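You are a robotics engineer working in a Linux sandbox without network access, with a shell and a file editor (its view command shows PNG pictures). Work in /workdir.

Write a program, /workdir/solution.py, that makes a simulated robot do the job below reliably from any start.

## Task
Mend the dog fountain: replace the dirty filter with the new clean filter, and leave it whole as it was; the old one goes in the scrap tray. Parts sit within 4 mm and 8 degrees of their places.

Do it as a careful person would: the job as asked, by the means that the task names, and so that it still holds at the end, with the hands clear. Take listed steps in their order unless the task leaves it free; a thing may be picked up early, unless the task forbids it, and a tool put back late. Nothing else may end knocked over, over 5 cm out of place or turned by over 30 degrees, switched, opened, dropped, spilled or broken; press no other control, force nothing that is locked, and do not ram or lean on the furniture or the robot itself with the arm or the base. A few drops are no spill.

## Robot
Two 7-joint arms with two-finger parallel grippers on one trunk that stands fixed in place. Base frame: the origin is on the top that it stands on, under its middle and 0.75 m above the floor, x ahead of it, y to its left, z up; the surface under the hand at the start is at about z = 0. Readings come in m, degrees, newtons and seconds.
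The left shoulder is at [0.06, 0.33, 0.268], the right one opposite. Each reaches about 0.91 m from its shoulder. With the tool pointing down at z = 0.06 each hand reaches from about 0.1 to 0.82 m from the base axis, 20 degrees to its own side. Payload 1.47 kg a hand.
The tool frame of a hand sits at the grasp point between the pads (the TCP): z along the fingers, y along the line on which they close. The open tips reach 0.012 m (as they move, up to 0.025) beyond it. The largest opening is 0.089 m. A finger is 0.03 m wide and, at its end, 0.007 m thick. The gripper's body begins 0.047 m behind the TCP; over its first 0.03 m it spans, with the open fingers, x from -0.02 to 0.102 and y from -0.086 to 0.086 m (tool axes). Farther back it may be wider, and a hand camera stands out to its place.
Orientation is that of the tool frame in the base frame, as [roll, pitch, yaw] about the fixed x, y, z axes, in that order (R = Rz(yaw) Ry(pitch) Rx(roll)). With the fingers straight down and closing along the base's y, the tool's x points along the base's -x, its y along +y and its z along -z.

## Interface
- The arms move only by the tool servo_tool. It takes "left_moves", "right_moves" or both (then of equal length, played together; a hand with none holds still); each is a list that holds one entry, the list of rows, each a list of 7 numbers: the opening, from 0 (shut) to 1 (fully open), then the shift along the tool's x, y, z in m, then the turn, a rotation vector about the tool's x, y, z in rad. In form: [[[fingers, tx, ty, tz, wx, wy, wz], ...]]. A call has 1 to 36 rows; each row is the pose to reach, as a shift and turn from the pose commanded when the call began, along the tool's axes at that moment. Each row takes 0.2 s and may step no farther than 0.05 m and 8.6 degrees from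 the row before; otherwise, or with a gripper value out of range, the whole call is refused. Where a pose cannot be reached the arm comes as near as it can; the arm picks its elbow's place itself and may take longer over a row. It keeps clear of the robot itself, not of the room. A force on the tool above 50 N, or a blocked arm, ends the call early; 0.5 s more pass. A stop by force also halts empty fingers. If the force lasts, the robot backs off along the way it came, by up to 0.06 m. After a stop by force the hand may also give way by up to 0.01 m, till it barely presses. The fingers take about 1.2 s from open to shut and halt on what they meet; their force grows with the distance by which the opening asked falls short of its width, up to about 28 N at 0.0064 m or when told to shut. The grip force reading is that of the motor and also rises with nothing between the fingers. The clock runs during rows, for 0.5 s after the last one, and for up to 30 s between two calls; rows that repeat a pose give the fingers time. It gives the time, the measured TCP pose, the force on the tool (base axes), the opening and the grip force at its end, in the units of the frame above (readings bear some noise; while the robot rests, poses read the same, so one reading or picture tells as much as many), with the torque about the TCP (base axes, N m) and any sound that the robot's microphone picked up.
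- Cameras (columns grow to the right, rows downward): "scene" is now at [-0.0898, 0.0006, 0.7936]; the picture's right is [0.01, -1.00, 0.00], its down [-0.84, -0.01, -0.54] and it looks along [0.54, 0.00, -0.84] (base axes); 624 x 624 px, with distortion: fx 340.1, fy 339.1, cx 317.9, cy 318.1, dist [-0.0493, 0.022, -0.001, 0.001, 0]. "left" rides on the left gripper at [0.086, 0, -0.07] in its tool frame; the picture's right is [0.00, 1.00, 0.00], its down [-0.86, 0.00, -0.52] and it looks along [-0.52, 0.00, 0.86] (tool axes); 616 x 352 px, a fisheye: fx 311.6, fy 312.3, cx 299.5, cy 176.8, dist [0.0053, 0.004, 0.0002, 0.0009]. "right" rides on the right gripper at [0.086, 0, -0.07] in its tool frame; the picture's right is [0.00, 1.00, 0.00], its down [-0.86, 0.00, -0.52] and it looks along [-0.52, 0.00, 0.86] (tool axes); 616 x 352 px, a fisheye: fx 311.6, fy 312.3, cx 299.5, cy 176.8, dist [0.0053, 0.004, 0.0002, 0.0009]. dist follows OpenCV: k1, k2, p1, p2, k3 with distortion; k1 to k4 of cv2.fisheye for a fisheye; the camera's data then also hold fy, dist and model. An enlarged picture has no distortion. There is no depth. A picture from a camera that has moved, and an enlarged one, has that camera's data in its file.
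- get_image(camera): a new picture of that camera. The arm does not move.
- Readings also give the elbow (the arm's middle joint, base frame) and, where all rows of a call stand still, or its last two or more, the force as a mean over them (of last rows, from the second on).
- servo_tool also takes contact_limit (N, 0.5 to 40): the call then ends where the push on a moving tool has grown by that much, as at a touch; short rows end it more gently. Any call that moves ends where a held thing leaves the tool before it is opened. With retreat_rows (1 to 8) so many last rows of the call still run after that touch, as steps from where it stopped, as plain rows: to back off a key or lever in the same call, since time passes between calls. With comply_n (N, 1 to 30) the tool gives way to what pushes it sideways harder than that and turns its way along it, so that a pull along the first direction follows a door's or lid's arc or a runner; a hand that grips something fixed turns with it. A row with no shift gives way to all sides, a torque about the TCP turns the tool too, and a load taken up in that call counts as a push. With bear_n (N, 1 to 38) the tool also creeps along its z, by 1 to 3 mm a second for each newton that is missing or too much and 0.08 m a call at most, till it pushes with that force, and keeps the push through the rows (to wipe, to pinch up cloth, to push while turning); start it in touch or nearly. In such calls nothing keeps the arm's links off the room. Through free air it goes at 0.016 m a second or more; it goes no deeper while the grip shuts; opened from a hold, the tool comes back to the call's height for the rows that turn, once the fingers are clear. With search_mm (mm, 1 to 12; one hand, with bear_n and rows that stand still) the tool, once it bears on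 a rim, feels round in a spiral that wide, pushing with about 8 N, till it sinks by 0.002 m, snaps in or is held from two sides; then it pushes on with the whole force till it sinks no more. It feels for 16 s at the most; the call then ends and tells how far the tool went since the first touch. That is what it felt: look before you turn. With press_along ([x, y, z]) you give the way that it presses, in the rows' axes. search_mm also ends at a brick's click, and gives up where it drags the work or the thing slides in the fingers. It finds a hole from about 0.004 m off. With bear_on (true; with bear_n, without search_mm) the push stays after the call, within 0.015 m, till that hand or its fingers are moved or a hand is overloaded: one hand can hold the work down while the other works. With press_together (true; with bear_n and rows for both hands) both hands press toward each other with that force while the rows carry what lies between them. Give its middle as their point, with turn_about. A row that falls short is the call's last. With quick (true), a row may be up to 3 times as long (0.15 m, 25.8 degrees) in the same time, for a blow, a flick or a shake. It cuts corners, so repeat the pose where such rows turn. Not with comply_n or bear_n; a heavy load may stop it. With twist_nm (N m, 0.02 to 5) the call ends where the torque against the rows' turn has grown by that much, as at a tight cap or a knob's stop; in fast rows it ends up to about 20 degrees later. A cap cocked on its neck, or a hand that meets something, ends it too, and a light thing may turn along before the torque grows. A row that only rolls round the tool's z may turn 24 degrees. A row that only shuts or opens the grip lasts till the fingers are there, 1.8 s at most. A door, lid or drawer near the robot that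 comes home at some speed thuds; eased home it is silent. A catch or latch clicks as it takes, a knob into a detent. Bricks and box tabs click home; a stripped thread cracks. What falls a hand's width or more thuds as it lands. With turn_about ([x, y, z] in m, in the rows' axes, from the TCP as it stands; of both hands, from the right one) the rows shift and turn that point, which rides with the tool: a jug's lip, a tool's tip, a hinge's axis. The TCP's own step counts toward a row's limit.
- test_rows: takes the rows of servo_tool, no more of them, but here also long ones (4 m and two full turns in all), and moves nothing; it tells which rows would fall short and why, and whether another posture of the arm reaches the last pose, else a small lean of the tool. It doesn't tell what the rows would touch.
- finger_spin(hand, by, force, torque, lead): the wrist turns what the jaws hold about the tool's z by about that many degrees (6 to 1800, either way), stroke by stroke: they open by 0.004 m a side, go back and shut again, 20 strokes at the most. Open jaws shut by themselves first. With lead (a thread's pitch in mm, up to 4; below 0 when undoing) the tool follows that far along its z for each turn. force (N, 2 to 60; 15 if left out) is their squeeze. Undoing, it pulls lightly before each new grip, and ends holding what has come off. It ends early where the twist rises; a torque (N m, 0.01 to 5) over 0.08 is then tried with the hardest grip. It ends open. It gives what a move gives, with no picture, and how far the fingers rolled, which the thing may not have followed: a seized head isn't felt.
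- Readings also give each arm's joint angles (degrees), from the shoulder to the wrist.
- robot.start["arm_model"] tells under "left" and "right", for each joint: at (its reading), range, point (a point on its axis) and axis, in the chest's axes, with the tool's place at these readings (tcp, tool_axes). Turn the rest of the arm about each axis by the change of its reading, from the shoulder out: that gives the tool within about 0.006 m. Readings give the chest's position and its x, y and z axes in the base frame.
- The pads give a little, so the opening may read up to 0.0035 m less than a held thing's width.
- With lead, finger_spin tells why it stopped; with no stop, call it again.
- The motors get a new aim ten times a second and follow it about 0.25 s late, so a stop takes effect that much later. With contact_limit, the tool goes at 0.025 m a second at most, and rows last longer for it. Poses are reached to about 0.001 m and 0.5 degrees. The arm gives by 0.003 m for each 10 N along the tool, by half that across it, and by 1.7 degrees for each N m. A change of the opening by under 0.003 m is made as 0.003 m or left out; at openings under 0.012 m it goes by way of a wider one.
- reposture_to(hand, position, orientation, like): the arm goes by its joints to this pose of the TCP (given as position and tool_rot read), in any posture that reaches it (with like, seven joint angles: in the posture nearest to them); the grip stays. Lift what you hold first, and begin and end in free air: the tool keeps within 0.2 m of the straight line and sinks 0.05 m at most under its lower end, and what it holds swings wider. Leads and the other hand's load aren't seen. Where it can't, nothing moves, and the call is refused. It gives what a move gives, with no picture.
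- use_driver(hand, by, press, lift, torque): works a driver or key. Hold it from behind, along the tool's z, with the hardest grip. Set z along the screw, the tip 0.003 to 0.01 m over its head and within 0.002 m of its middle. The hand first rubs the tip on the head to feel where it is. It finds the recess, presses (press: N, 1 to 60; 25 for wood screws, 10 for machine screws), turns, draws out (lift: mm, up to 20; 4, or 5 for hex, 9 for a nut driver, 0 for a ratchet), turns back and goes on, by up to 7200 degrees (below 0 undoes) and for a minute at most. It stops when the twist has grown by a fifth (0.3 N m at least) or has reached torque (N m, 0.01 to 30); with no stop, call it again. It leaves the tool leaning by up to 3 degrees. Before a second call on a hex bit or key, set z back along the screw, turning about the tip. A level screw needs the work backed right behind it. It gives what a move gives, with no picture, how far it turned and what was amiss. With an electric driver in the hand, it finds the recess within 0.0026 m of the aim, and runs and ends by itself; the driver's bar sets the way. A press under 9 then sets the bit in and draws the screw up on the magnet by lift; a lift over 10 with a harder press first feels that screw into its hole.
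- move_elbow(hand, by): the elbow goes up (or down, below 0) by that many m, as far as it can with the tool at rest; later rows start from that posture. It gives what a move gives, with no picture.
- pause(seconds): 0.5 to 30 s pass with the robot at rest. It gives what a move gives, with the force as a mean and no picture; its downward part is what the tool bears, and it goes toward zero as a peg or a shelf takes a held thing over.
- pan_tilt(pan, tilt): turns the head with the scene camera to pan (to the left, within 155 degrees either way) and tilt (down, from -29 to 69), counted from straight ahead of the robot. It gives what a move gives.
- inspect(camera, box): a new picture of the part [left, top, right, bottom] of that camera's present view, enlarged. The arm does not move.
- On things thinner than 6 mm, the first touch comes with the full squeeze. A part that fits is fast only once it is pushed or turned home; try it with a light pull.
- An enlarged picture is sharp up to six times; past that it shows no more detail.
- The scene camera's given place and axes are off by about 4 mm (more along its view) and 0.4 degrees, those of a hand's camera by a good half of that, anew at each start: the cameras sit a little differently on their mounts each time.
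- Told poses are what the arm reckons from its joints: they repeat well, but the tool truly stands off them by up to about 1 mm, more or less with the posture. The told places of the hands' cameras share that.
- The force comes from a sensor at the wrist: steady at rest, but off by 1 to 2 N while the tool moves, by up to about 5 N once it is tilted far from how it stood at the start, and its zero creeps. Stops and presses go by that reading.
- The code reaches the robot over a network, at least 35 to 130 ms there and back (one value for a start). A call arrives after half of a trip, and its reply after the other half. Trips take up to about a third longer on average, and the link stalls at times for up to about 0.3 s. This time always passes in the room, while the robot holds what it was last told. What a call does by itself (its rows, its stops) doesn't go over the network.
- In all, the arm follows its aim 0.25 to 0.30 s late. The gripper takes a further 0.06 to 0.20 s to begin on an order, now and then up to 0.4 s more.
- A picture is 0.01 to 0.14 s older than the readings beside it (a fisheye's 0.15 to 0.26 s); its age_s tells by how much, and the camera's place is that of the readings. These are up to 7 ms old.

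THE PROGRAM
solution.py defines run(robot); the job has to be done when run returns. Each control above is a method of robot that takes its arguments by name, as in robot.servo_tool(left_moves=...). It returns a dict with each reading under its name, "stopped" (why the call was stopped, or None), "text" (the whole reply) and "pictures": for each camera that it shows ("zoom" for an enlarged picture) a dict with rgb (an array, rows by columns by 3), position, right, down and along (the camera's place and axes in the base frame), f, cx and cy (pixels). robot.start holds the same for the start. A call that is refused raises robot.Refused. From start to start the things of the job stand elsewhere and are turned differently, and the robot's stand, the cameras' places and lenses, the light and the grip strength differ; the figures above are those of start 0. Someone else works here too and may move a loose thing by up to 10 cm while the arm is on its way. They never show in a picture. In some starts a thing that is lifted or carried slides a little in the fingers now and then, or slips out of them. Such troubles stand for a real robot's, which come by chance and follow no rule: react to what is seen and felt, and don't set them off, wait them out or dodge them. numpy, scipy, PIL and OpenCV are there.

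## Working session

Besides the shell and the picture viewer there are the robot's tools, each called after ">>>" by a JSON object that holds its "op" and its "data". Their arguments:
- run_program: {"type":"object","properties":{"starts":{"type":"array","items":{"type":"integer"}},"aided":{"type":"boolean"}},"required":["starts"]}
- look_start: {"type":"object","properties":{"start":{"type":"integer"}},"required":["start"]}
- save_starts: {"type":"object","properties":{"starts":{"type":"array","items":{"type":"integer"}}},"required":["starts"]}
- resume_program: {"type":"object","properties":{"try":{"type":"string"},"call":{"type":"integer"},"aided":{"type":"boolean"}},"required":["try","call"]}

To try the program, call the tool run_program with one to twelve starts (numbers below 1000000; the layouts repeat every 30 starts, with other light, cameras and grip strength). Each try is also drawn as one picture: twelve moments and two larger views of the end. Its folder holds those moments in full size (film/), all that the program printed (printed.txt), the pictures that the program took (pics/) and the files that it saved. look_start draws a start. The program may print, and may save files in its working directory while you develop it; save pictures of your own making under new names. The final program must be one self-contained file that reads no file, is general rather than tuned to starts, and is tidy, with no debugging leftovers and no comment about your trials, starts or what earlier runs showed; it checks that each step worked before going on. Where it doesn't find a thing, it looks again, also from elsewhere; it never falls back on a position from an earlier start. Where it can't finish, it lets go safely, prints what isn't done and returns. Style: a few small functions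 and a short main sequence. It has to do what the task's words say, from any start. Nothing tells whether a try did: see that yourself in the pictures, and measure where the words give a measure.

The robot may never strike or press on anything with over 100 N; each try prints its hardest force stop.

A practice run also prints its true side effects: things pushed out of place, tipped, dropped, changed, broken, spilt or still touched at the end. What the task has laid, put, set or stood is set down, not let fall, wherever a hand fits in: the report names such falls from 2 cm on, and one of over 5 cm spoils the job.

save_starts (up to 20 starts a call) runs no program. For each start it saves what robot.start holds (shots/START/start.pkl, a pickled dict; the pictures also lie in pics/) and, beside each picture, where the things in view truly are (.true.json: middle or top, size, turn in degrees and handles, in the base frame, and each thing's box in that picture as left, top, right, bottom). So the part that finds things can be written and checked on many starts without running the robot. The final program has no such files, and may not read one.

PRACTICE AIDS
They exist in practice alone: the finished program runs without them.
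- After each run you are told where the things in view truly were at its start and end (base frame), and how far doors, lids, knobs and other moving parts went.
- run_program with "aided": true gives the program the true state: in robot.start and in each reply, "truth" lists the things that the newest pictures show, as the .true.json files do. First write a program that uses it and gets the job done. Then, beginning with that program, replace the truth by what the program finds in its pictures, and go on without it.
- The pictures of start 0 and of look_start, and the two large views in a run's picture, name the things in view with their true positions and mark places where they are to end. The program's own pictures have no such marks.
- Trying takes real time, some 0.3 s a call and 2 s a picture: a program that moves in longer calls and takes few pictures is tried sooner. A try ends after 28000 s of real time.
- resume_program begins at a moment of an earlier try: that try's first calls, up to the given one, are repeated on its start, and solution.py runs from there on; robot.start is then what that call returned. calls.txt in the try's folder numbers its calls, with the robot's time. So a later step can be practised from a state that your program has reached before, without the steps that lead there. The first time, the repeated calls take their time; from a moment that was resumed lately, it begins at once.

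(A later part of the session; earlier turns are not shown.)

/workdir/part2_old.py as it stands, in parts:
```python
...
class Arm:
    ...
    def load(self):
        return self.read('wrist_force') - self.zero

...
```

>>> {"op": "run_program", "data": {"starts": [55,56,57,58,59,60,61,62,63,64,65,66]}}

```text
start 55: the program ran to its end; ended at 1290 s after 1144 calls; force stops 0; side effects: none; picture: runs/046_start55/film.png
truly, at the start (base frame, m): clean filter middle [0.472, 0.452, 0.019], turned 63.0 degrees; drinking dish middle [0.336, 0.05, 0.114], turned -90.0 degrees; spout tube middle [0.336, 0.05, 0.144], turned -90.0 degrees; spout head middle [0.336, 0.05, 0.166], turned -90.0 degrees; fountain scrap top [0.436, -0.31, 0.01], turned -90.0 degrees; dog fountain middle [0.336, 0.05, 0.077], turned -90.0 degrees; grey work board middle [0.366, 0.05, 0.003], turned -90.0 degrees; scrap tray middle [0.436, -0.31, 0.019], turned -90.0 degrees
truly, at the end (base frame, m): drinking dish middle [0.335, 0.052, 0.114], turned -90.0 degrees; spout tube middle [0.335, 0.053, 0.144], turned -91.0 degrees; spout head middle [0.335, 0.053, 0.166], turned -90.0 degrees; dirty filter middle [0.435, -0.309, 0.023], turned -90.0 degrees; fountain scrap top [0.436, -0.31, 0.01], turned -90.0 degrees; scrap tray middle [0.436, -0.31, 0.019], turned -90.0 degrees; dog fountain leaflet middle [0.703, -0.297, 0.133], turned -93.0 degrees; dog fountain middle [0.335, 0.053, 0.077], turned -90.0 degrees; grey work board middle [0.366, 0.05, 0.003], turned -90.0 degrees; folded purple t-shirt middle [0.715, 0.395, 0.031], turned 91.0 degrees; folded green t-shirt middle [0.705, 0.391, 0.01], turned 89.0 degrees

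start 56: the program ran to its end; ended at 830 s after 677 calls; force stops 0; side effects: none; picture: runs/046_start56/film.png
truly, at the start (base frame, m): clean filter middle [0.354, 0.382, 0.019], turned -72.0 degrees; drinking dish middle [0.336, 0.1, 0.114], turned -90.0 degrees; spout tube middle [0.336, 0.1, 0.144], turned -90.0 degrees; spout head middle [0.336, 0.1, 0.166], turned -90.0 degrees; fountain scrap top [0.436, -0.26, 0.01], turned -90.0 degrees; dog fountain middle [0.336, 0.1, 0.077], turned -90.0 degrees; scrap tray middle [0.436, -0.26, 0.019], turned -90.0 degrees; grey work board middle [0.366, 0.1, 0.003], turned -90.0 degrees; dog fountain leaflet middle [0.679, -0.243, 0.133], turned -91.0 degrees
truly, at the end (base frame, m): drinking dish middle [0.337, 0.099, 0.114], turned -90.0 degrees; spout tube middle [0.336, 0.1, 0.144], turned -90.0 degrees; spout head middle [0.336, 0.1, 0.166], turned -90.0 degrees; dirty filter middle [0.435, -0.261, 0.023], turned -90.0 degrees; fountain scrap top [0.436, -0.26, 0.01], turned -90.0 degrees; scrap tray middle [0.436, -0.26, 0.019], turned -90.0 degrees; dog fountain leaflet middle [0.679, -0.243, 0.133], turned -91.0 degrees; dog fountain middle [0.336, 0.1, 0.077], turned -90.0 degrees; grey work board middle [0.366, 0.1, 0.003], turned -90.0 degrees; folded purple t-shirt middle [0.715, 0.445, 0.031], turned 91.0 degrees; folded green t-shirt middle [0.705, 0.441, 0.01], turned 89.0 degrees

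start 57: the program ran to its end; ended at 1119 s after 1005 calls; force stops 0; side effects: none; picture: runs/046_start57/film.png
truly, at the start (base frame, m): clean filter middle [0.438, 0.339, 0.019], turned 178.0 degrees; drinking dish middle [0.336, 0.0, 0.114], turned -90.0 degrees; spout tube middle [0.336, 0.0, 0.144], turned -90.0 degrees; spout head middle [0.336, 0.0, 0.166], turned -90.0 degrees; fountain scrap top [0.436, -0.36, 0.01], turned -90.0 degrees; dog fountain middle [0.336, 0.0, 0.077], turned -90.0 degrees; grey work board middle [0.366, 0.0, 0.003], turned -90.0 degrees; scrap tray middle [0.436, -0.36, 0.019], turned -90.0 degrees
truly, at the end (base frame, m): drinking dish middle [0.335, 0.0, 0.114], turned -90.0 degrees; spout tube middle [0.336, 0.0, 0.144], turned -90.0 degrees; spout head middle [0.336, 0.0, 0.166], turned -90.0 degrees; dirty filter middle [0.435, -0.359, 0.023], turned -90.0 degrees; fountain scrap top [0.436, -0.36, 0.01], turned -90.0 degrees; scrap tray middle [0.436, -0.36, 0.019], turned -90.0 degrees; dog fountain leaflet middle [0.689, -0.367, 0.133], turned -87.0 degrees; dog fountain middle [0.336, 0.0, 0.077], turned -90.0 degrees; grey work board middle [0.366, 0.0, 0.003], turned -90.0 degrees; folded purple t-shirt middle [0.715, 0.345, 0.031], turned 91.0 degrees; folded green t-shirt middle [0.705, 0.34, 0.01], turned 89.0 degrees

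start 58: the program ran to its end; ended at 891 s after 769 calls; force stops 0; side effects: none; picture: runs/046_start58/film.png
truly, at the start (base frame, m): clean filter middle [0.396, 0.396, 0.019], turned 32.0 degrees; drinking dish middle [0.336, 0.0, 0.114], turned -90.0 degrees; spout tube middle [0.336, 0.0, 0.144], turned -90.0 degrees; spout head middle [0.336, 0.0, 0.166], turned -90.0 degrees; fountain scrap top [0.436, -0.36, 0.01], turned -90.0 degrees; dog fountain middle [0.336, 0.0, 0.077], turned -90.0 degrees; grey work board middle [0.366, 0.0, 0.003], turned -90.0 degrees; scrap tray middle [0.436, -0.36, 0.019], turned -90.0 degrees
truly, at the end (base frame, m): drinking dish middle [0.337, -0.001, 0.114], turned -90.0 degrees; spout tube middle [0.336, 0.0, 0.144], turned -89.0 degrees; spout head middle [0.336, 0.0, 0.166], turned -90.0 degrees; dirty filter middle [0.435, -0.36, 0.023], turned -90.0 degrees; fountain scrap top [0.436, -0.36, 0.01], turned -90.0 degrees; scrap tray middle [0.436, -0.36, 0.019], turned -90.0 degrees; dog fountain middle [0.336, 0.0, 0.077], turned -90.0 degrees; dog fountain leaflet middle [0.723, -0.354, 0.133], turned -81.0 degrees; grey work board middle [0.366, 0.0, 0.003], turned -90.0 degrees; folded purple t-shirt middle [0.715, 0.345, 0.031], turned 91.0 degrees; folded green t-shirt middle [0.705, 0.34, 0.01], turned 89.0 degrees

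start 59: the program ran to its end; ended at 1149 s after 1055 calls; force stops 0; side effects: none; picture: runs/046_start59/film.png
truly, at the start (base frame, m): clean filter middle [0.365, 0.36, 0.019], turned -178.0 degrees; drinking dish middle [0.336, 0.1, 0.114], turned -90.0 degrees; spout tube middle [0.336, 0.1, 0.144], turned -90.0 degrees; spout head middle [0.336, 0.1, 0.166], turned -90.0 degrees; fountain scrap top [0.436, -0.26, 0.01], turned -90.0 degrees; dog fountain middle [0.336, 0.1, 0.077], turned -90.0 degrees; grey work board middle [0.366, 0.1, 0.003], turned -90.0 degrees; scrap tray middle [0.436, -0.26, 0.019], turned -90.0 degrees
truly, at the end (base frame, m): drinking dish middle [0.336, 0.1, 0.114], turned -90.0 degrees; spout tube middle [0.336, 0.1, 0.144], turned -90.0 degrees; spout head middle [0.336, 0.1, 0.166], turned -90.0 degrees; dirty filter middle [0.434, -0.259, 0.023], turned -90.0 degrees; fountain scrap top [0.436, -0.26, 0.01], turned -90.0 degrees; scrap tray middle [0.436, -0.26, 0.019], turned -90.0 degrees; dog fountain leaflet middle [0.694, -0.25, 0.133], turned -88.0 degrees; dog fountain middle [0.336, 0.1, 0.077], turned -90.0 degrees; grey work board middle [0.366, 0.1, 0.003], turned -90.0 degrees; folded purple t-shirt middle [0.715, 0.445, 0.031], turned 91.0 degrees; folded green t-shirt middle [0.705, 0.441, 0.01], turned 89.0 degrees

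start 60: the program ran to its end; ended at 808 s after 673 calls; force stops 0; side effects: none; picture: runs/046_start60/film.png
truly, at the start (base frame, m): clean filter middle [0.47, 0.377, 0.019], turned 171.0 degrees; drinking dish middle [0.336, 0.0, 0.114], turned -90.0 degrees; spout tube middle [0.336, 0.0, 0.144], turned -90.0 degrees; spout head middle [0.336, 0.0, 0.166], turned -90.0 degrees; fountain scrap top [0.436, -0.36, 0.01], turned -90.0 degrees; dog fountain middle [0.336, 0.0, 0.077], turned -90.0 degrees; grey work board middle [0.366, 0.0, 0.003], turned -90.0 degrees; scrap tray middle [0.436, -0.36, 0.019], turned -90.0 degrees
truly, at the end (base frame, m): drinking dish middle [0.336, 0.001, 0.114], turned -90.0 degrees; spout tube middle [0.336, 0.0, 0.144], turned -90.0 degrees; spout head middle [0.336, 0.0, 0.166], turned -90.0 degrees; dirty filter middle [0.436, -0.36, 0.023], turned -91.0 degrees; fountain scrap top [0.436, -0.36, 0.01], turned -90.0 degrees; scrap tray middle [0.436, -0.36, 0.019], turned -90.0 degrees; dog fountain middle [0.336, 0.0, 0.077], turned -90.0 degrees; dog fountain leaflet middle [0.725, -0.354, 0.133], turned -101.0 degrees; grey work board middle [0.366, 0.0, 0.003], turned -90.0 degrees; folded purple t-shirt middle [0.715, 0.345, 0.031], turned 91.0 degrees; folded green t-shirt middle [0.705, 0.34, 0.01], turned 89.0 degrees

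start 61: the program ran to its end; ended at 926 s after 717 calls; force stops 0; side effects: none; picture: runs/046_start61/film.png
truly, at the start (base frame, m): clean filter middle [0.413, 0.394, 0.019], turned -54.0 degrees; drinking dish middle [0.336, 0.0, 0.114], turned -90.0 degrees; spout tube middle [0.336, 0.0, 0.144], turned -90.0 degrees; spout head middle [0.336, 0.0, 0.166], turned -90.0 degrees; fountain scrap top [0.436, -0.36, 0.01], turned -90.0 degrees; dog fountain middle [0.336, 0.0, 0.077], turned -90.0 degrees; grey work board middle [0.366, 0.0, 0.003], turned -90.0 degrees; scrap tray middle [0.436, -0.36, 0.019], turned -90.0 degrees
truly, at the end (base frame, m): drinking dish middle [0.336, 0.0, 0.114], turned -90.0 degrees; spout tube middle [0.336, 0.0, 0.144], turned -90.0 degrees; spout head middle [0.336, 0.0, 0.166], turned -90.0 degrees; dirty filter middle [0.436, -0.358, 0.023], turned -89.0 degrees; fountain scrap top [0.436, -0.36, 0.01], turned -90.0 degrees; scrap tray middle [0.436, -0.36, 0.019], turned -90.0 degrees; dog fountain middle [0.336, 0.0, 0.077], turned -90.0 degrees; grey work board middle [0.366, 0.0, 0.003], turned -90.0 degrees; dog fountain leaflet middle [0.755, -0.341, 0.133], turned -95.0 degrees; folded purple t-shirt middle [0.715, 0.345, 0.031], turned 91.0 degrees; folded green t-shirt middle [0.705, 0.34, 0.01], turned 89.0 degrees

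start 62: the program ran to its end; ended at 1181 s after 1028 calls; force stops 0; side effects: none; picture: runs/046_start62/film.png
truly, at the start (base frame, m): clean filter middle [0.481, 0.44, 0.019], turned 125.0 degrees; drinking dish middle [0.336, 0.05, 0.114], turned -90.0 degrees; spout tube middle [0.336, 0.05, 0.144], turned -90.0 degrees; spout head middle [0.336, 0.05, 0.166], turned -90.0 degrees; fountain scrap top [0.436, -0.31, 0.01], turned -90.0 degrees; dog fountain middle [0.336, 0.05, 0.077], turned -90.0 degrees; grey work board middle [0.366, 0.05, 0.003], turned -90.0 degrees; scrap tray middle [0.436, -0.31, 0.019], turned -90.0 degrees; yellow t-shirt middle [0.692, 0.041, 0.032], its own corners (two of the hem, then the upper outer ends) [[0.771, 0.045, 0.001], [0.699, 0.037, 0.001], [0.643, 0.139, 0.001], [0.747, -0.036, 0.001]], the middle of its top edge [0.608, 0.063, 0.005], 21% lying open; dog fountain leaflet middle [0.709, -0.291, 0.133], turned -90.0 degrees
truly, at the end (base frame, m): drinking dish middle [0.336, 0.049, 0.114], turned -90.0 degrees; spout tube middle [0.336, 0.05, 0.144], turned -89.0 degrees; spout head middle [0.336, 0.05, 0.166], turned -90.0 degrees; dirty filter middle [0.436, -0.31, 0.023], turned -90.0 degrees; fountain scrap top [0.436, -0.31, 0.01], turned -90.0 degrees; scrap tray middle [0.436, -0.31, 0.019], turned -90.0 degrees; dog fountain middle [0.336, 0.05, 0.077], turned -90.0 degrees; dog fountain leaflet middle [0.709, -0.291, 0.133], turned -90.0 degrees; grey work board middle [0.366, 0.05, 0.003], turned -90.0 degrees; folded purple t-shirt middle [0.715, 0.395, 0.031], turned 91.0 degrees; folded green t-shirt middle [0.705, 0.39, 0.01], turned 89.0 degrees

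start 63: the program ran to its end; ended at 1163 s after 992 calls; force stops 0; side effects: none; picture: runs/046_start63/film.png
truly, at the start (base frame, m): clean filter middle [0.442, 0.268, 0.019], turned -34.0 degrees; drinking dish middle [0.336, 0.0, 0.114], turned -90.0 degrees; spout tube middle [0.336, 0.0, 0.144], turned -90.0 degrees; spout head middle [0.336, 0.0, 0.166], turned -90.0 degrees; fountain scrap top [0.436, -0.36, 0.01], turned -90.0 degrees; dog fountain middle [0.336, 0.0, 0.077], turned -90.0 degrees; grey work board middle [0.366, 0.0, 0.003], turned -90.0 degrees; scrap tray middle [0.436, -0.36, 0.019], turned -90.0 degrees
truly, at the end (base frame, m): drinking dish middle [0.336, 0.001, 0.114], turned -90.0 degrees; spout tube middle [0.336, 0.001, 0.144], turned -79.0 degrees; spout head middle [0.336, 0.001, 0.166], turned -90.0 degrees; dirty filter middle [0.435, -0.359, 0.023], turned -90.0 degrees; fountain scrap top [0.436, -0.36, 0.01], turned -90.0 degrees; scrap tray middle [0.436, -0.36, 0.019], turned -90.0 degrees; dog fountain leaflet middle [0.693, -0.362, 0.133], turned -89.0 degrees; dog fountain middle [0.336, 0.001, 0.077], turned -90.0 degrees; grey work board middle [0.366, 0.0, 0.003], turned -90.0 degrees; folded purple t-shirt middle [0.715, 0.345, 0.031], turned 91.0 degrees; folded green t-shirt middle [0.705, 0.34, 0.01], turned 89.0 degrees

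start 64: the program ran to its end; ended at 854 s after 695 calls; force stops 0; side effects: none; picture: runs/046_start64/film.png
truly, at the start (base frame, m): clean filter middle [0.427, 0.332, 0.019], turned 140.0 degrees; drinking dish middle [0.336, 0.1, 0.114], turned -90.0 degrees; spout tube middle [0.336, 0.1, 0.144], turned -90.0 degrees; spout head middle [0.336, 0.1, 0.166], turned -90.0 degrees; fountain scrap top [0.436, -0.26, 0.01], turned -90.0 degrees; dog fountain middle [0.336, 0.1, 0.077], turned -90.0 degrees; grey work board middle [0.366, 0.1, 0.003], turned -90.0 degrees; scrap tray middle [0.436, -0.26, 0.019], turned -90.0 degrees
truly, at the end (base frame, m): drinking dish middle [0.337, 0.1, 0.114], turned -90.0 degrees; spout tube middle [0.336, 0.1, 0.144], turned -90.0 degrees; spout head middle [0.336, 0.1, 0.166], turned -90.0 degrees; dirty filter middle [0.435, -0.26, 0.023], turned -90.0 degrees; fountain scrap top [0.436, -0.26, 0.01], turned -90.0 degrees; scrap tray middle [0.436, -0.26, 0.019], turned -90.0 degrees; dog fountain middle [0.336, 0.1, 0.077], turned -90.0 degrees; grey work board middle [0.366, 0.1, 0.003], turned -90.0 degrees; dog fountain leaflet middle [0.747, -0.233, 0.133], turned -95.0 degrees; folded purple t-shirt middle [0.715, 0.445, 0.031], turned 91.0 degrees; folded green t-shirt middle [0.705, 0.44, 0.01], turned 89.0 degrees

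start 65: the program ran to its end; ended at 1177 s after 1027 calls; force stops 0; side effects: none; picture: runs/046_start65/film.png
truly, at the start (base frame, m): clean filter middle [0.363, 0.373, 0.019], turned 158.0 degrees; drinking dish middle [0.336, 0.0, 0.114], turned -90.0 degrees; spout tube middle [0.336, 0.0, 0.144], turned -90.0 degrees; spout head middle [0.336, 0.0, 0.166], turned -90.0 degrees; fountain scrap top [0.436, -0.36, 0.01], turned -90.0 degrees; dog fountain middle [0.336, 0.0, 0.077], turned -90.0 degrees; scrap tray middle [0.436, -0.36, 0.019], turned -90.0 degrees; grey work board middle [0.366, 0.0, 0.003], turned -90.0 degrees
truly, at the end (base frame, m): drinking dish middle [0.337, 0.001, 0.114], turned -90.0 degrees; spout tube middle [0.336, 0.0, 0.144], turned -91.0 degrees; spout head middle [0.336, 0.0, 0.166], turned -90.0 degrees; dirty filter middle [0.435, -0.36, 0.023], turned -90.0 degrees; fountain scrap top [0.436, -0.36, 0.01], turned -90.0 degrees; scrap tray middle [0.436, -0.36, 0.019], turned -90.0 degrees; dog fountain middle [0.336, 0.0, 0.077], turned -90.0 degrees; dog fountain leaflet middle [0.73, -0.334, 0.133], turned -96.0 degrees; grey work board middle [0.366, 0.0, 0.003], turned -90.0 degrees; folded purple t-shirt middle [0.715, 0.345, 0.031], turned 91.0 degrees; folded green t-shirt middle [0.705, 0.341, 0.01], turned 89.0 degrees

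start 66: the program ran to its end; ended at 1129 s after 1038 calls; force stops 0; side effects: none; picture: runs/046_start66/film.png
truly, at the start (base frame, m): clean filter middle [0.373, 0.256, 0.019], turned -88.0 degrees; drinking dish middle [0.336, 0.0, 0.114], turned -90.0 degrees; spout tube middle [0.336, 0.0, 0.144], turned -90.0 degrees; spout head middle [0.336, 0.0, 0.166], turned -90.0 degrees; fountain scrap top [0.436, -0.36, 0.01], turned -90.0 degrees; dog fountain middle [0.336, 0.0, 0.077], turned -90.0 degrees; grey work board middle [0.366, 0.0, 0.003], turned -90.0 degrees; scrap tray middle [0.436, -0.36, 0.019], turned -90.0 degrees
truly, at the end (base frame, m): drinking dish middle [0.337, -0.001, 0.114], turned -90.0 degrees; spout tube middle [0.336, 0.0, 0.144], turned -90.0 degrees; spout head middle [0.336, 0.0, 0.166], turned -90.0 degrees; dirty filter middle [0.435, -0.359, 0.023], turned -90.0 degrees; fountain scrap top [0.436, -0.36, 0.01], turned -90.0 degrees; scrap tray middle [0.436, -0.36, 0.019], turned -90.0 degrees; dog fountain middle [0.336, 0.0, 0.077], turned -90.0 degrees; grey work board middle [0.366, 0.0, 0.003], turned -90.0 degrees; dog fountain leaflet middle [0.75, -0.357, 0.133], turned -92.0 degrees; folded purple t-shirt middle [0.715, 0.345, 0.031], turned 91.0 degrees; folded green t-shirt middle [0.705, 0.34, 0.01], turned 89.0 degrees
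```

```bash
cd /workdir && cmp solution.py main.py && echo same && ls runs/046_start55 && for d in runs/046_start*; do echo "== $d: $(cat $d/printed.txt | head -5)"; done; head -20 runs/046_start55/calls.txt; grep -il "left the tool\|thud" runs/046_start*/*.txt
```

```text
same
calls.txt
film
film.png
pics
printed.txt
solution.py
== runs/046_start55: 
== runs/046_start56: 
== runs/046_start57: 
== runs/046_start58: 
== runs/046_start59: 
== runs/046_start60: 
== runs/046_start61: 
== runs/046_start62: 
== runs/046_start63: 
== runs/046_start64: 
== runs/046_start65: 
== runs/046_start66: 
1 5.8 s servo_tool
2 6.6 s servo_tool
3 7.4 s servo_tool
4 10.2 s servo_tool
5 11.0 s servo_tool
6 11.8 s servo_tool
7 11.9 s get_image
8 15.3 s servo_tool
9 16.1 s servo_tool
10 17.0 s servo_tool
11 17.0 s get_image
12 20.7 s servo_tool
13 21.5 s servo_tool
14 22.4 s servo_tool
15 22.5 s get_image
16 27.6 s servo_tool
17 28.4 s servo_tool
18 28.4 s get_image
19 30.9 s servo_tool
20 31.7 s servo_tool
```

View /workdir/runs/046_start55/film.png

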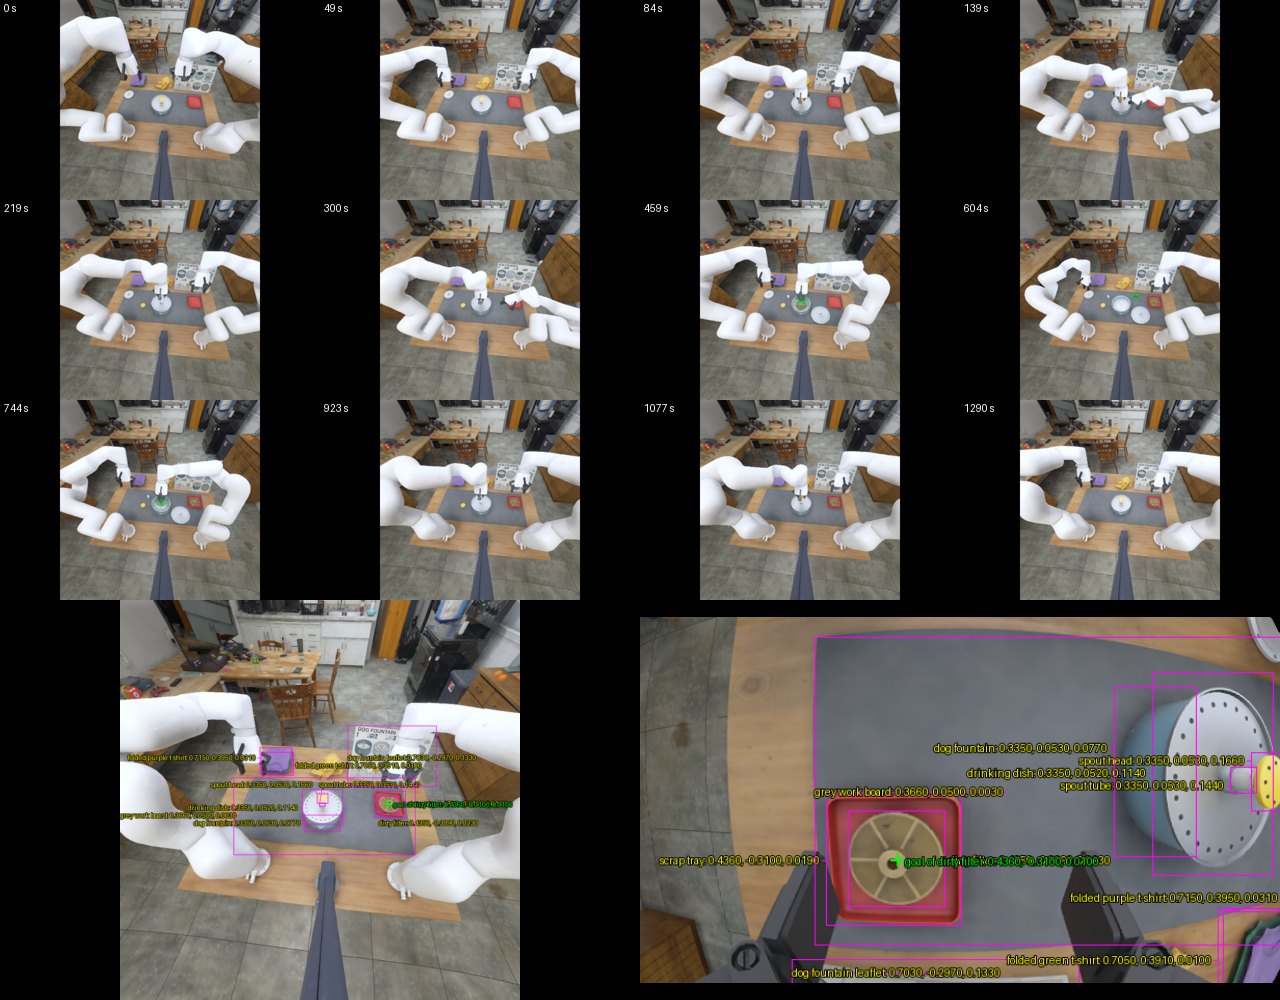

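```bash
cd /workdir && for d in runs/046_start*; do echo "$d pics $(ls $d/pics/*.png | wc -l) repost $(grep -c reposture $d/calls.txt)"; done; ls runs/046_start56/pics | head -8; cat runs/046_start56/pics/$(ls runs/046_start56/pics | grep json | sed -n 6p); awk '{print $4}' runs/046_start56/calls.txt | sort | uniq -c; tail -3 runs/046_start56/calls.txt
```

```text
runs/046_start55 pics 101 repost 2
runs/046_start56 pics 76 repost 0
runs/046_start57 pics 94 repost 3
runs/046_start58 pics 80 repost 4
runs/046_start59 pics 95 repost 0
runs/046_start60 pics 76 repost 1
runs/046_start61 pics 81 repost 4
runs/046_start62 pics 94 repost 2
runs/046_start63 pics 99 repost 3
runs/046_start64 pics 77 repost 0
runs/046_start65 pics 94 repost 2
runs/046_start66 pics 99 repost 1
000_left.json
000_left.png
000_right.json
000_right.png
000_scene.json
000_scene.png
009_left.json
009_left.png
{"position": [0.2905, 0.0987, 0.3495], "right": [0.0024, 1.0, 0.0008], "down": [0.9942, -0.0024, 0.1081], "along": [0.1081, 0.0006, -0.9942], "f": 311.6, "cx": 299.5, "cy": 176.8, "fy": 312.3, "dist": [0.0053, 0.004, 0.0002, 0.0009], "model": "fisheye", "age_s": 0.164}     73 get_image
    604 servo_tool
675 827.9 s servo_tool
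676 828.8 s servo_tool
677 829.6 s servo_tool
```

```bash
cd /workdir && cat > seq.py <<'EOF'
import sys, json, glob, os, numpy as np
for d in sys.argv[1:]:
    out = []
    for f in sorted(glob.glob(f'runs/{d}/pics/*.json'), key=lambda f: int(os.path.basename(f).split('_')[0])):
        n, side = os.path.basename(f)[:-5].split('_')[:2]
        if int(n) == 0: continue
        j = json.load(open(f))
        r, dn, al = (np.array(j[k]) for k in ('right', 'down', 'along'))
        x = -0.857 * dn - 0.515 * al; z = -0.515 * dn + 0.857 * al
        p = np.array(j['position']) - 0.086 * x + 0.07 * z
        out.append(f'{n}{side[0].upper()}({p[0]*100:.0f},{p[1]*100:.0f},{p[2]*1000:.0f})')
    print(d, ' '.join(out), '\n')
EOF
python seq.py 046_start56 046_start55 046_start57 046_start58
```

```text
046_start56 009L(34,10,269) 014L(34,10,250) 016L(34,10,250) 020L(35,38,270) 027R(34,10,251) 032R(34,10,251) 037R(44,-26,272) 049L(34,10,230) 053L(34,10,269) 060L(34,10,251) 064L(34,10,211) 067L(34,10,180) 106L(46,26,230) 109L(46,26,104) 127L(46,26,114) 136R(34,10,231) 139R(34,10,271) 142R(34,10,207) 146R(34,10,167) 148R(34,10,138) 169R(25,-11,232) 173R(25,-11,80) 189R(25,-11,89) 196R(34,10,231) 200R(34,10,271) 206R(34,10,188) 209R(34,10,148) 212R(34,10,118) 234R(52,-6,231) 237R(52,-6,82) 254R(52,-6,92) 260R(34,10,231) 265R(34,10,271) 270R(34,10,169) 273R(34,10,129) 275R(34,10,100) 297R(44,-10,271) 301R(44,-26,231) 304R(44,-26,94) 319R(44,-26,104) 324R(44,-26,271) 332L(34,10,230) 336L(36,38,270) 343L(36,39,117) 346L(36,39,78) 349L(36,39,49) 371L(35,10,229) 374L(35,10,201) 406L(35,10,153) 411R(34,10,232) 415R(51,-6,272) 420R(52,-6,114) 423R(52,-6,72) 426R(52,-6,42) 449R(34,10,232) 452R(35,10,193) 482R(34,10,169) 490R(34,10,231) 494R(25,-11,272) 501R(25,-11,109) 504R(25,-11,68) 507R(25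,-11,40) 527R(34,10,232) 530R(34,10,190) 559R(34,10,189) 567L(34,10,230) 571L(46,26,270) 578L(46,26,133) 580L(46,26,93) 583L(46,26,63) 617L(34,10,230) 620L(34,10,215) 724L(34,10,252) 

046_start55 009L(34,5,269) 014L(34,5,249) 019L(34,5,250) 023L(47,45,270) 031R(34,5,251) 036R(34,5,250) 041R(43,-31,272) 053L(34,5,231) 057L(34,5,270) 064L(34,5,251) 067L(34,5,212) 070L(34,5,182) 111L(34,5,252) 114L(34,5,214) 118L(34,5,184) 161L(34,25,231) 164L(34,25,104) 192L(34,25,84) 201L(34,5,229) 205L(34,5,270) 211L(34,5,228) 214L(34,5,187) 217L(34,5,157) 259L(34,5,228) 262L(34,5,188) 265L(34,5,158) 309L(46,21,229) 312L(46,21,80) 330L(46,21,90) 339R(34,5,230) 341R(34,5,270) 345R(33,5,205) 348R(33,5,166) 352R(34,5,136) 374R(27,-15,231) 377R(27,-15,77) 392R(27,-15,88) 399R(34,5,231) 403R(33,5,270) 410R(34,5,188) 412R(34,5,148) 414R(34,5,118) 433R(52,-11,231) 435R(52,-11,82) 452R(52,-11,91) 458R(33,5,231) 462R(34,5,272) 468R(34,5,168) 471R(34,5,129) 474R(34,5,99) 493R(44,-15,271) 496R(44,-31,231) 498R(44,-31,93) 513R(44,-31,103) 516R(44,-31,271) 523L(34,5,230) 527L(48,45,269) 533L(48,45,119) 536L(48,45,79) 538L(48,45,49) 558L(34,5,230) 561L(34,5,201) 592L(34,5,151) 597R(34,5,231) 601R(51,-11,272) 607R(51,-11,114) 610R(52,-11,71) 613R(52,-11,42) 634R(34,5,232) 637R(34,5,194) 666R(34,5,171) 673R(33,5,231) 677R(27,-15,271) 686R(27,-15,109) 688R(27,-15,69) 691R(27,-15,38) 711R(33,5,231) 713R(33,5,190) 744R(33,5,188) 753L(34,5,230) 755L(46,21,270) 761L(46,21,106) 764L(46,21,70) 767L(46,21,39) 802L(34,5,230) 805L(34,5,191) 905L(34,5,238) 910L(34,5,230) 912L(34,25,270) 919L(34,25,105) 922L(34,25,62) 925L(34,25,33) 957L(34,5,230) 960L(34,5,216) 1005L(34,5,214) 1051L(34,5,214) 1096L(34,5,214) 1201L(34,5,253) 

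046_start57 009L(34,-1,270) 013L(34,-0,250) 017L(34,-0,250) 022L(44,33,270) 030R(34,-0,252) 036R(34,-0,251) 041R(44,-36,271) 049L(34,0,229) 054L(34,-0,270) 058L(34,-0,251) 061L(34,-0,211) 065L(34,-0,182) 103L(34,20,230) 107L(34,20,103) 136L(34,20,82) 145L(34,-0,230) 150L(34,-0,270) 155L(34,-0,227) 159L(34,-0,187) 162L(34,-0,157) 199L(46,16,230) 203L(46,16,79) 221L(46,16,88) 230R(34,-0,230) 233R(34,0,271) 240R(34,0,206) 243R(34,0,167) 246R(34,0,137) 268R(30,-20,232) 271R(30,-20,82) 286R(30,-20,92) 298R(34,0,231) 302R(34,0,270) 308R(34,0,188) 311R(34,0,147) 314R(35,0,117) 334R(52,-16,231) 336R(52,-16,82) 353R(52,-16,92) 361R(34,0,232) 365R(34,-0,272) 372R(34,-0,167) 375R(34,0,129) 378R(34,0,99) 400R(44,-20,271) 404R(44,-36,231) 408R(44,-36,92) 424R(44,-36,103) 427R(44,-36,271) 435L(34,-0,230) 439L(44,34,269) 445L(44,34,118) 449L(45,34,79) 452L(45,34,49) 474L(34,-0,230) 477L(34,-0,201) 509L(34,-0,150) 517R(34,-0,231) 521R(51,-16,271) 531R(52,-16,115) 534R(52,-16,72) 537R(52,-16,42) 557R(34,0,231) 560R(34,-0,193) 591R(34,-0,171) 598R(34,0,231) 601R(30,-20,271) 608R(30,-20,110) 611R(30,-20,69) 614R(30,-20,38) 636R(34,0,231) 640R(34,0,190) 669R(34,0,190) 676L(34,-0,230) 681L(46,16,270) 686L(46,16,103) 689L(46,16,69) 692L(46,16,39) 726L(34,-0,231) 729L(34,-0,192) 749L(34,-0,190) 843L(34,0,240) 848L(34,-0,230) 852L(34,20,270) 862L(34,20,104) 864L(34,20,62) 867L(34,20,33) 900L(34,-0,231) 903L(34,-0,215) 951L(33,-0,214) 1059L(33,-0,252) 

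046_start58 004L(34,-0,270) 008L(33,-0,250) 012L(34,-0,250) 017L(40,39,270) 025R(34,-0,252) 030R(34,-0,252) 035R(43,-36,272) 046L(34,-0,229) 050L(33,-0,270) 057L(34,-0,250) 061L(33,-0,210) 064L(33,-0,181) 106L(33,-0,250) 109L(34,-0,211) 113L(33,-0,181) 159L(33,20,229) 163L(33,20,103) 180L(34,20,114) 193R(34,-0,231) 196R(34,-0,271) 203R(34,-0,207) 206R(34,-0,166) 209R(34,-0,138) 232R(30,-20,232) 236R(30,-20,79) 251R(30,-20,88) 259R(34,-0,231) 263R(34,-0,271) 269R(34,-0,188) 272R(35,0,148) 275R(34,-0,118) 298R(52,-16,232) 301R(52,-16,82) 318R(52,-16,92) 327R(34,0,231) 330R(34,-0,271) 336R(34,0,168) 339R(34,-0,129) 342R(34,0,100) 363R(44,-20,271) 367R(44,-36,232) 371R(44,-36,94) 386R(44,-36,103) 391R(44,-36,271) 400L(34,-0,230) 403L(40,39,270) 409L(40,39,118) 412L(40,39,78) 415L(40,40,49) 437L(34,-0,230) 440L(34,-0,200) 471L(34,-0,151) 478R(34,-0,231) 483R(51,-16,272) 491R(52,-16,114) 494R(52,-16,72) 497R(52,-16,42) 517R(34,0,231) 519R(34,-0,194) 551R(34,-0,171) 558R(34,0,231) 563R(30,-20,271) 568R(30,-20,109) 570R(30,-20,69) 572R(30,-20,39) 595R(34,0,232) 598R(34,-0,190) 629R(34,-0,188) 639L(34,-0,230) 643L(34,20,269) 648L(34,20,136) 652L(33,20,93) 655L(33,20,63) 686L(34,-0,231) 689L(34,-0,215) 713L(34,-0,213) 818L(33,-0,253) 
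```

```bash
cd /workdir && python seq.py 046_start59 046_start60 046_start61 046_start62 046_start63 046_start64 046_start65 046_start66
```

```text
046_start59 009L(34,10,270) 011L(34,10,250) 016L(34,10,249) 021L(37,36,270) 028R(34,10,252) 033R(34,10,251) 037R(43,-26,271) 049L(34,10,230) 053L(34,10,270) 060L(34,10,251) 063L(34,10,210) 066L(34,10,182) 105L(47,26,230) 109L(47,26,104) 141L(47,26,84) 149L(34,10,229) 153L(34,10,270) 160L(34,10,227) 162L(34,10,188) 165L(34,10,158) 201L(50,36,230) 204L(50,36,80) 222L(50,36,90) 231R(34,10,231) 235R(34,10,271) 239R(34,10,207) 243R(34,10,167) 246R(34,10,137) 269R(25,-11,231) 272R(25,-11,79) 287R(25,-11,90) 295R(34,10,231) 299R(34,10,271) 303R(34,10,188) 306R(34,10,147) 308R(34,10,119) 328R(52,-6,232) 332R(52,-6,82) 349R(52,-6,93) 357R(34,10,232) 361R(34,10,272) 367R(34,10,169) 370R(34,10,130) 373R(34,10,99) 394R(44,-10,271) 396R(44,-26,231) 399R(44,-26,94) 416R(44,-26,103) 419R(44,-26,271) 425L(34,10,230) 428L(37,36,270) 431L(37,36,120) 434L(37,36,81) 437L(37,36,50) 457L(34,10,230) 460L(34,10,201) 492L(34,10,151) 500R(34,10,231) 504R(51,-6,271) 511R(52,-6,113) 514R(52,-6,71) 516R(52,-6,42) 539R(34,10,231) 542R(34,10,194) 573R(34,10,170) 579R(34,10,231) 583R(25,-11,271) 589R(25,-11,109) 592R(25,-11,70) 595R(25,-11,39) 616R(34,10,232) 619R(34,10,190) 650R(34,10,188) 658L(34,10,230) 662L(50,36,270) 668L(50,36,106) 671L(50,36,71) 674L(50,36,41) 708L(34,10,230) 711L(34,10,191) 813L(33,10,237) 818L(34,10,230) 820L(47,26,270) 824L(47,26,105) 827L(47,26,63) 830L(47,26,33) 864L(34,10,230) 867L(34,10,216) 914L(34,10,214) 958L(34,10,213) 1004L(34,10,214) 1109L(34,10,252) 

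046_start60 004L(34,-0,270) 009L(34,-0,250) 011L(34,-0,250) 016L(47,37,269) 022R(34,-0,251) 027R(34,-0,251) 030R(44,-37,272) 042L(34,-0,230) 046L(34,-0,270) 053L(34,-0,251) 057L(34,-0,210) 060L(34,-0,181) 097L(34,20,230) 100L(34,20,103) 119L(34,20,113) 128R(34,-0,231) 133R(34,0,272) 139R(34,0,208) 142R(34,0,167) 145R(34,0,136) 169R(30,-20,231) 172R(30,-20,78) 186R(30,-20,87) 193R(34,0,231) 197R(34,0,271) 202R(34,0,188) 205R(34,0,147) 208R(34,0,118) 231R(52,-16,232) 235R(52,-16,82) 253R(52,-16,92) 261R(34,0,232) 266R(34,0,272) 272R(34,0,168) 275R(34,0,129) 278R(34,0,100) 299R(44,-20,271) 303R(44,-36,232) 306R(44,-36,93) 320R(45,-36,103) 325R(44,-36,272) 331L(34,0,230) 334L(47,38,270) 340L(48,38,117) 344L(48,38,77) 346L(48,38,48) 367L(35,-0,230) 370L(35,-0,201) 402L(35,-0,152) 411R(34,-0,233) 413R(51,-16,271) 423R(52,-16,113) 426R(52,-16,72) 429R(52,-16,42) 450R(34,0,231) 453R(34,-0,195) 487R(34,0,171) 493R(34,0,230) 498R(30,-20,272) 504R(30,-20,109) 506R(30,-20,69) 509R(30,-20,39) 530R(34,0,232) 533R(34,0,191) 565R(34,0,189) 571L(34,0,230) 575L(34,20,270) 582L(34,20,135) 585L(34,20,93) 588L(34,20,63) 622L(34,-0,230) 625L(34,0,215) 724L(34,-0,252) 

046_start61 006L(34,-0,269) 011L(34,-0,250) 014L(34,-0,250) 019L(42,39,270) 027R(34,-0,251) 032R(34,-0,251) 036R(43,-36,271) 048L(34,0,229) 053L(34,-0,270) 060L(34,-0,250) 063L(34,-0,211) 067L(34,-0,180) 106L(34,20,230) 110L(34,20,104) 129L(34,20,113) 139R(34,-0,231) 141R(34,0,271) 144R(34,0,206) 148R(34,0,166) 151R(34,0,136) 171R(30,-20,231) 175R(30,-20,79) 191R(30,-20,87) 200R(34,0,231) 204R(34,0,271) 211R(34,0,188) 213R(34,0,148) 217R(34,0,117) 239R(52,-16,230) 243R(52,-16,82) 260R(52,-16,92) 266R(34,0,231) 268R(34,0,271) 272R(34,0,168) 275R(34,0,128) 278R(34,0,99) 301R(44,-20,271) 303R(44,-36,231) 306R(44,-36,95) 323R(44,-36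,104) 328R(44,-36,271) 337L(34,0,230) 341L(42,39,270) 348L(42,39,118) 351L(42,39,78) 353L(42,39,49) 377L(34,-0,230) 381L(42,39,270) 387L(42,39,118) 390L(42,39,77) 394L(42,39,48) 416L(34,-0,230) 418L(34,-0,201) 448L(35,-0,151) 456R(34,0,231) 460R(51,-16,272) 470R(52,-16,113) 473R(52,-16,72) 475R(52,-16,42) 495R(34,0,231) 497R(34,-0,193) 527R(34,-0,170) 533R(34,0,231) 536R(30,-20,271) 541R(30,-20,109) 544R(30,-20,68) 547R(30,-20,39) 570R(34,0,231) 573R(34,0,190) 604R(34,0,188) 615L(34,0,231) 619L(34,20,270) 625L(34,20,134) 628L(34,20,93) 630L(34,20,62) 662L(34,0,230) 665L(34,0,214) 768L(34,-0,253) 

046_start62 008L(33,5,270) 013L(33,5,249) 018L(33,5,250) 022L(48,44,270) 029R(34,5,251) 033R(34,5,252) 036R(43,-31,272) 045L(34,5,230) 048L(33,5,270) 055L(33,5,251) 059L(33,5,211) 062L(33,5,182) 101L(46,21,230) 105L(46,21,104) 138L(46,21,84) 147L(34,5,230) 151L(34,5,269) 158L(33,5,227) 161L(33,5,188) 165L(33,5,157) 200L(33,25,230) 204L(33,25,79) 221L(33,25,89) 230R(34,5,231) 233R(34,5,271) 237R(34,5,207) 241R(34,5,166) 244R(34,5,136) 265R(27,-15,232) 269R(27,-15,78) 285R(27,-16,89) 292R(34,5,231) 296R(34,5,271) 301R(34,5,189) 304R(34,5,148) 306R(34,5,119) 330R(52,-11,231) 333R(52,-11,82) 352R(52,-11,91) 360R(34,5,232) 364R(34,5,271) 371R(34,5,168) 373R(34,5,129) 376R(34,5,100) 397R(44,-15,271) 399R(44,-31,231) 402R(44,-31,93) 418R(44,-31,104) 422R(44,-31,271) 428L(34,5,230) 432L(48,44,270) 437L(49,44,118) 439L(49,44,78) 442L(49,44,48) 465L(34,5,229) 468L(34,5,199) 499L(34,5,149) 507R(34,5,231) 511R(51,-11,272) 517R(52,-11,114) 520R(52,-11,73) 523R(52,-11,42) 543R(34,5,231) 546R(34,5,194) 577R(34,5,170) 585R(34,5,231) 589R(27,-16,271) 597R(27,-16,108) 601R(27,-16,69) 604R(27,-16,38) 625R(34,5,232) 628R(33,5,191) 659R(33,5,189) 670L(33,5,230) 674L(33,25,271) 679L(34,25,101) 682L(33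,25,69) 685L(33,25,39) 719L(33,5,230) 722L(33,5,191) 827L(33,5,238) 833L(33,5,230) 836L(46,21,270) 840L(46,21,104) 843L(45,21,62) 846L(46,21,32) 877L(33,5,230) 880L(33,5,215) 928L(33,5,213) 974L(33,5,214) 1083L(33,5,252) 

046_start63 006L(33,0,270) 009L(34,0,249) 011L(34,0,250) 015L(44,26,269) 023R(34,0,251) 028R(34,0,252) 032R(43,-36,272) 044L(34,0,229) 048L(34,0,270) 056L(34,0,250) 059L(34,0,211) 063L(34,0,181) 099L(34,0,250) 101L(34,0,210) 104L(34,0,181) 148L(32,20,230) 152L(32,20,102) 182L(32,20,83) 190L(34,0,229) 192L(34,0,270) 199L(34,0,227) 201L(34,0,187) 203L(34,0,157) 240L(51,16,229) 244L(51,16,80) 264L(51,16,89) 275R(34,0,232) 279R(34,0,271) 285R(33,0,208) 287R(33,0,167) 289R(33,0,137) 309R(30,-20,232) 313R(30,-20,80) 326R(30,-20,89) 331R(34,0,231) 335R(33,0,272) 340R(34,0,190) 344R(34,0,148) 346R(34,0,118) 368R(52,-16,231) 371R(52,-16,83) 392R(52,-16,94) 400R(33,0,231) 403R(34,0,271) 410R(34,-0,168) 413R(34,0,130) 416R(34,0,100) 437R(43,-20,271) 441R(44,-36,231) 444R(44,-36,94) 461R(44,-36,104) 466R(43,-36,272) 473L(34,0,230) 478L(44,27,270) 482L(45,27,120) 485L(45,27,78) 500L(34,0,230) 504L(44,27,269) 508L(42,21,119) 511L(42,21,79) 513L(42,21,48) 536L(35,0,230) 538L(35,0,201) 570L(35,0,151) 578R(34,0,231) 580R(51,-16,272) 589R(52,-16,115) 592R(52,-16,72) 594R(52,-16,43) 617R(34,0,231) 620R(34,0,194) 651R(34,0,171) 657R(33,0,231) 661R(30,-20,272) 667R(30,-20,109) 670R(30,-20,69) 673R(30,-20,38) 694R(33,-0,232) 696R(33,0,194) 727R(33,-0,193) 735L(34,0,230) 739L(51,16,270) 744L(51,16,107) 747L(51,16,69) 750L(51,16,39) 784L(34,0,230) 787L(34,0,191) 882L(34,0,239) 887L(34,0,230) 891L(32,20,270) 899L(32,20,104) 902L(32,20,63) 905L(32,20,32) 937L(34,0,230) 940L(34,0,213) 1047L(34,0,252) 

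046_start64 006L(33,10,270) 009L(33,10,250) 014L(33,10,249) 019L(42,34,269) 027R(33,10,251) 032R(34,10,251) 037R(43,-26,272) 049L(34,10,230) 051L(34,10,269) 054L(33,10,251) 056L(33,10,210) 060L(33,10,180) 100L(32,43,230) 103L(32,43,104) 123L(32,43,114) 133R(34,10,232) 137R(34,10,271) 144R(34,10,207) 146R(34,10,167) 150R(34,10,137) 173R(25,-11,231) 177R(25,-11,79) 194R(25,-11,88) 203R(34,10,231) 207R(34,10,271) 214R(34,10,189) 216R(34,10,147) 219R(34,10,118) 238R(52,-6,231) 242R(52,-6,82) 259R(52,-6,92) 267R(34,10,231) 272R(34,10,271) 279R(34,10,168) 282R(34,10,128) 285R(34,10,99) 307R(44,-10,271) 311R(44,-26,231) 313R(44,-26,94) 331R(44,-26,103) 337R(43,-26,270) 342L(34,10,229) 344L(43,33,270) 351L(43,33,118) 353L(43,33,78) 356L(43,33,49) 379L(34,10,230) 382L(34,10,200) 413L(34,10,151) 418R(34,10,231) 422R(51,-6,271) 429R(52,-6,113) 432R(52,-6,73) 434R(52,-6,42) 454R(34,10,231) 457R(34,10,195) 487R(34,10,171) 495R(34,10,231) 499R(25,-11,271) 506R(25,-11,108) 509R(25,-11,69) 512R(25,-11,38) 532R(34,10,231) 534R(34,10,191) 562R(34,10,189) 571L(34,10,230) 574L(32,43,269) 579L(32,43,134) 581L(32,43,92) 584L(32,43,63) 619L(33,10,230) 621L(33,10,215) 644L(33,10,214) 743L(33,10,252) 

046_start65 004L(34,0,270) 009L(34,-0,250) 014L(34,-0,249) 019L(36,38,269) 028R(34,0,251) 033R(34,0,251) 038R(44,-35,270) 049L(34,0,230) 053L(34,0,270) 056L(34,0,251) 059L(34,0,211) 062L(34,0,182) 099L(34,20,230) 103L(34,20,104) 135L(34,20,83) 144L(34,0,230) 146L(34,0,270) 151L(34,0,228) 155L(34,0,187) 158L(34,0,157) 194L(46,16,231) 197L(46,16,79) 218L(46,16,89) 226R(34,0,230) 229R(34,0,271) 233R(34,0,207) 236R(34,0,167) 239R(33,0,137) 260R(30,-20,231) 264R(30,-20,78) 279R(30,-20,89) 290R(34,0,231) 294R(34,0,271) 300R(34,0,188) 304R(34,0,147) 307R(34,0,118) 328R(52,-16,231) 332R(52,-16,81) 349R(52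,-16,91) 356R(34,0,231) 360R(34,0,270) 367R(34,0,168) 370R(34,0,129) 372R(34,0,99) 394R(44,-20,272) 398R(44,-36,231) 401R(44,-36,93) 415R(44,-36,104) 420R(44,-36,270) 428L(34,0,229) 430L(36,37,270) 434L(37,38,119) 436L(37,38,79) 440L(37,38,49) 458L(35,0,230) 461L(35,0,200) 493L(35,0,152) 501R(34,0,231) 505R(51,-16,271) 515R(52,-16,114) 518R(52,-16,72) 521R(52,-16,43) 542R(34,0,231) 545R(34,-0,194) 576R(34,0,172) 584R(34,0,232) 588R(30,-20,270) 594R(30,-20,108) 596R(30,-20,68) 599R(30,-20,38) 620R(34,0,231) 624R(34,0,190) 657R(34,0,188) 665L(34,0,230) 669L(46,16,270) 675L(46,16,104) 678L(46,16,70) 681L(46,16,40) 715L(34,0,230) 718L(34,0,192) 824L(34,0,238) 829L(34,0,231) 833L(34,20,270) 839L(34,20,104) 842L(34,20,63) 846L(34,20,33) 876L(34,0,230) 878L(34,0,214) 926L(34,0,213) 974L(34,0,214) 1083L(34,0,252) 

046_start66 006L(33,-0,270) 011L(34,0,249) 014L(34,0,250) 016L(37,26,270) 023R(34,-0,251) 026R(34,-0,251) 030R(44,-36,271) 037L(34,0,230) 041L(34,0,269) 047L(34,0,251) 051L(33,0,211) 053L(33,0,181) 091L(48,16,230) 095L(48,16,103) 127L(48,16,83) 134L(34,0,230) 136L(34,0,270) 143L(34,0,227) 145L(34,0,187) 148L(34,0,157) 182L(51,25,229) 186L(51,25,80) 203L(51,25,89) 210R(33,0,231) 214R(34,-0,272) 218R(34,-0,207) 222R(34,-0,166) 225R(34,-0,136) 247R(30,-20,231) 251R(30,-20,77) 267R(30,-20,88) 273R(34,-0,231) 277R(34,-0,271) 284R(34,-0,188) 286R(34,-0,147) 288R(34,-0,117) 310R(52,-16,231) 313R(52,-16,82) 330R(52,-16,92) 338R(34,-0,231) 340R(34,-0,271) 344R(34,-0,167) 346R(34,-0,129) 348R(34,-0,100) 370R(44,-20,271) 374R(44,-36,231) 378R(44,-36,93) 395R(44,-36,103) 399R(44,-36,271) 406L(34,0,230) 410L(37,26,270) 416L(38,26,120) 420L(38,26,79) 423L(38,26,49) 439L(34,0,229) 444L(37,26,270) 450L(38,26,119) 453L(38,26,79) 456L(38,26,49) 476L(34,0,230) 479L(34,0,201) 511L(34,0,150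) 520R(34,0,230) 524R(51,-16,271) 530R(52,-16,113) 533R(52,-16,72) 535R(52,-16,42) 557R(34,-0,232) 560R(34,-0,194) 591R(35,-0,170) 603R(34,-0,231) 607R(30,-20,271) 611R(30,-20,108) 614R(30,-20,69) 616R(30,-20,38) 639R(34,-0,232) 641R(34,-0,190) 672R(34,-0,190) 678L(34,0,229) 682L(51,25,269) 688L(51,25,107) 691L(51,25,69) 694L(51,25,40) 726L(34,0,230) 729L(34,0,193) 836L(33,0,237) 840L(33,0,229) 843L(48,16,270) 850L(48,16,105) 853L(48,16,63) 856L(48,16,33) 888L(34,0,230) 890L(34,-0,215) 937L(34,-0,213) 983L(34,0,213) 1092L(33,0,252) 
```

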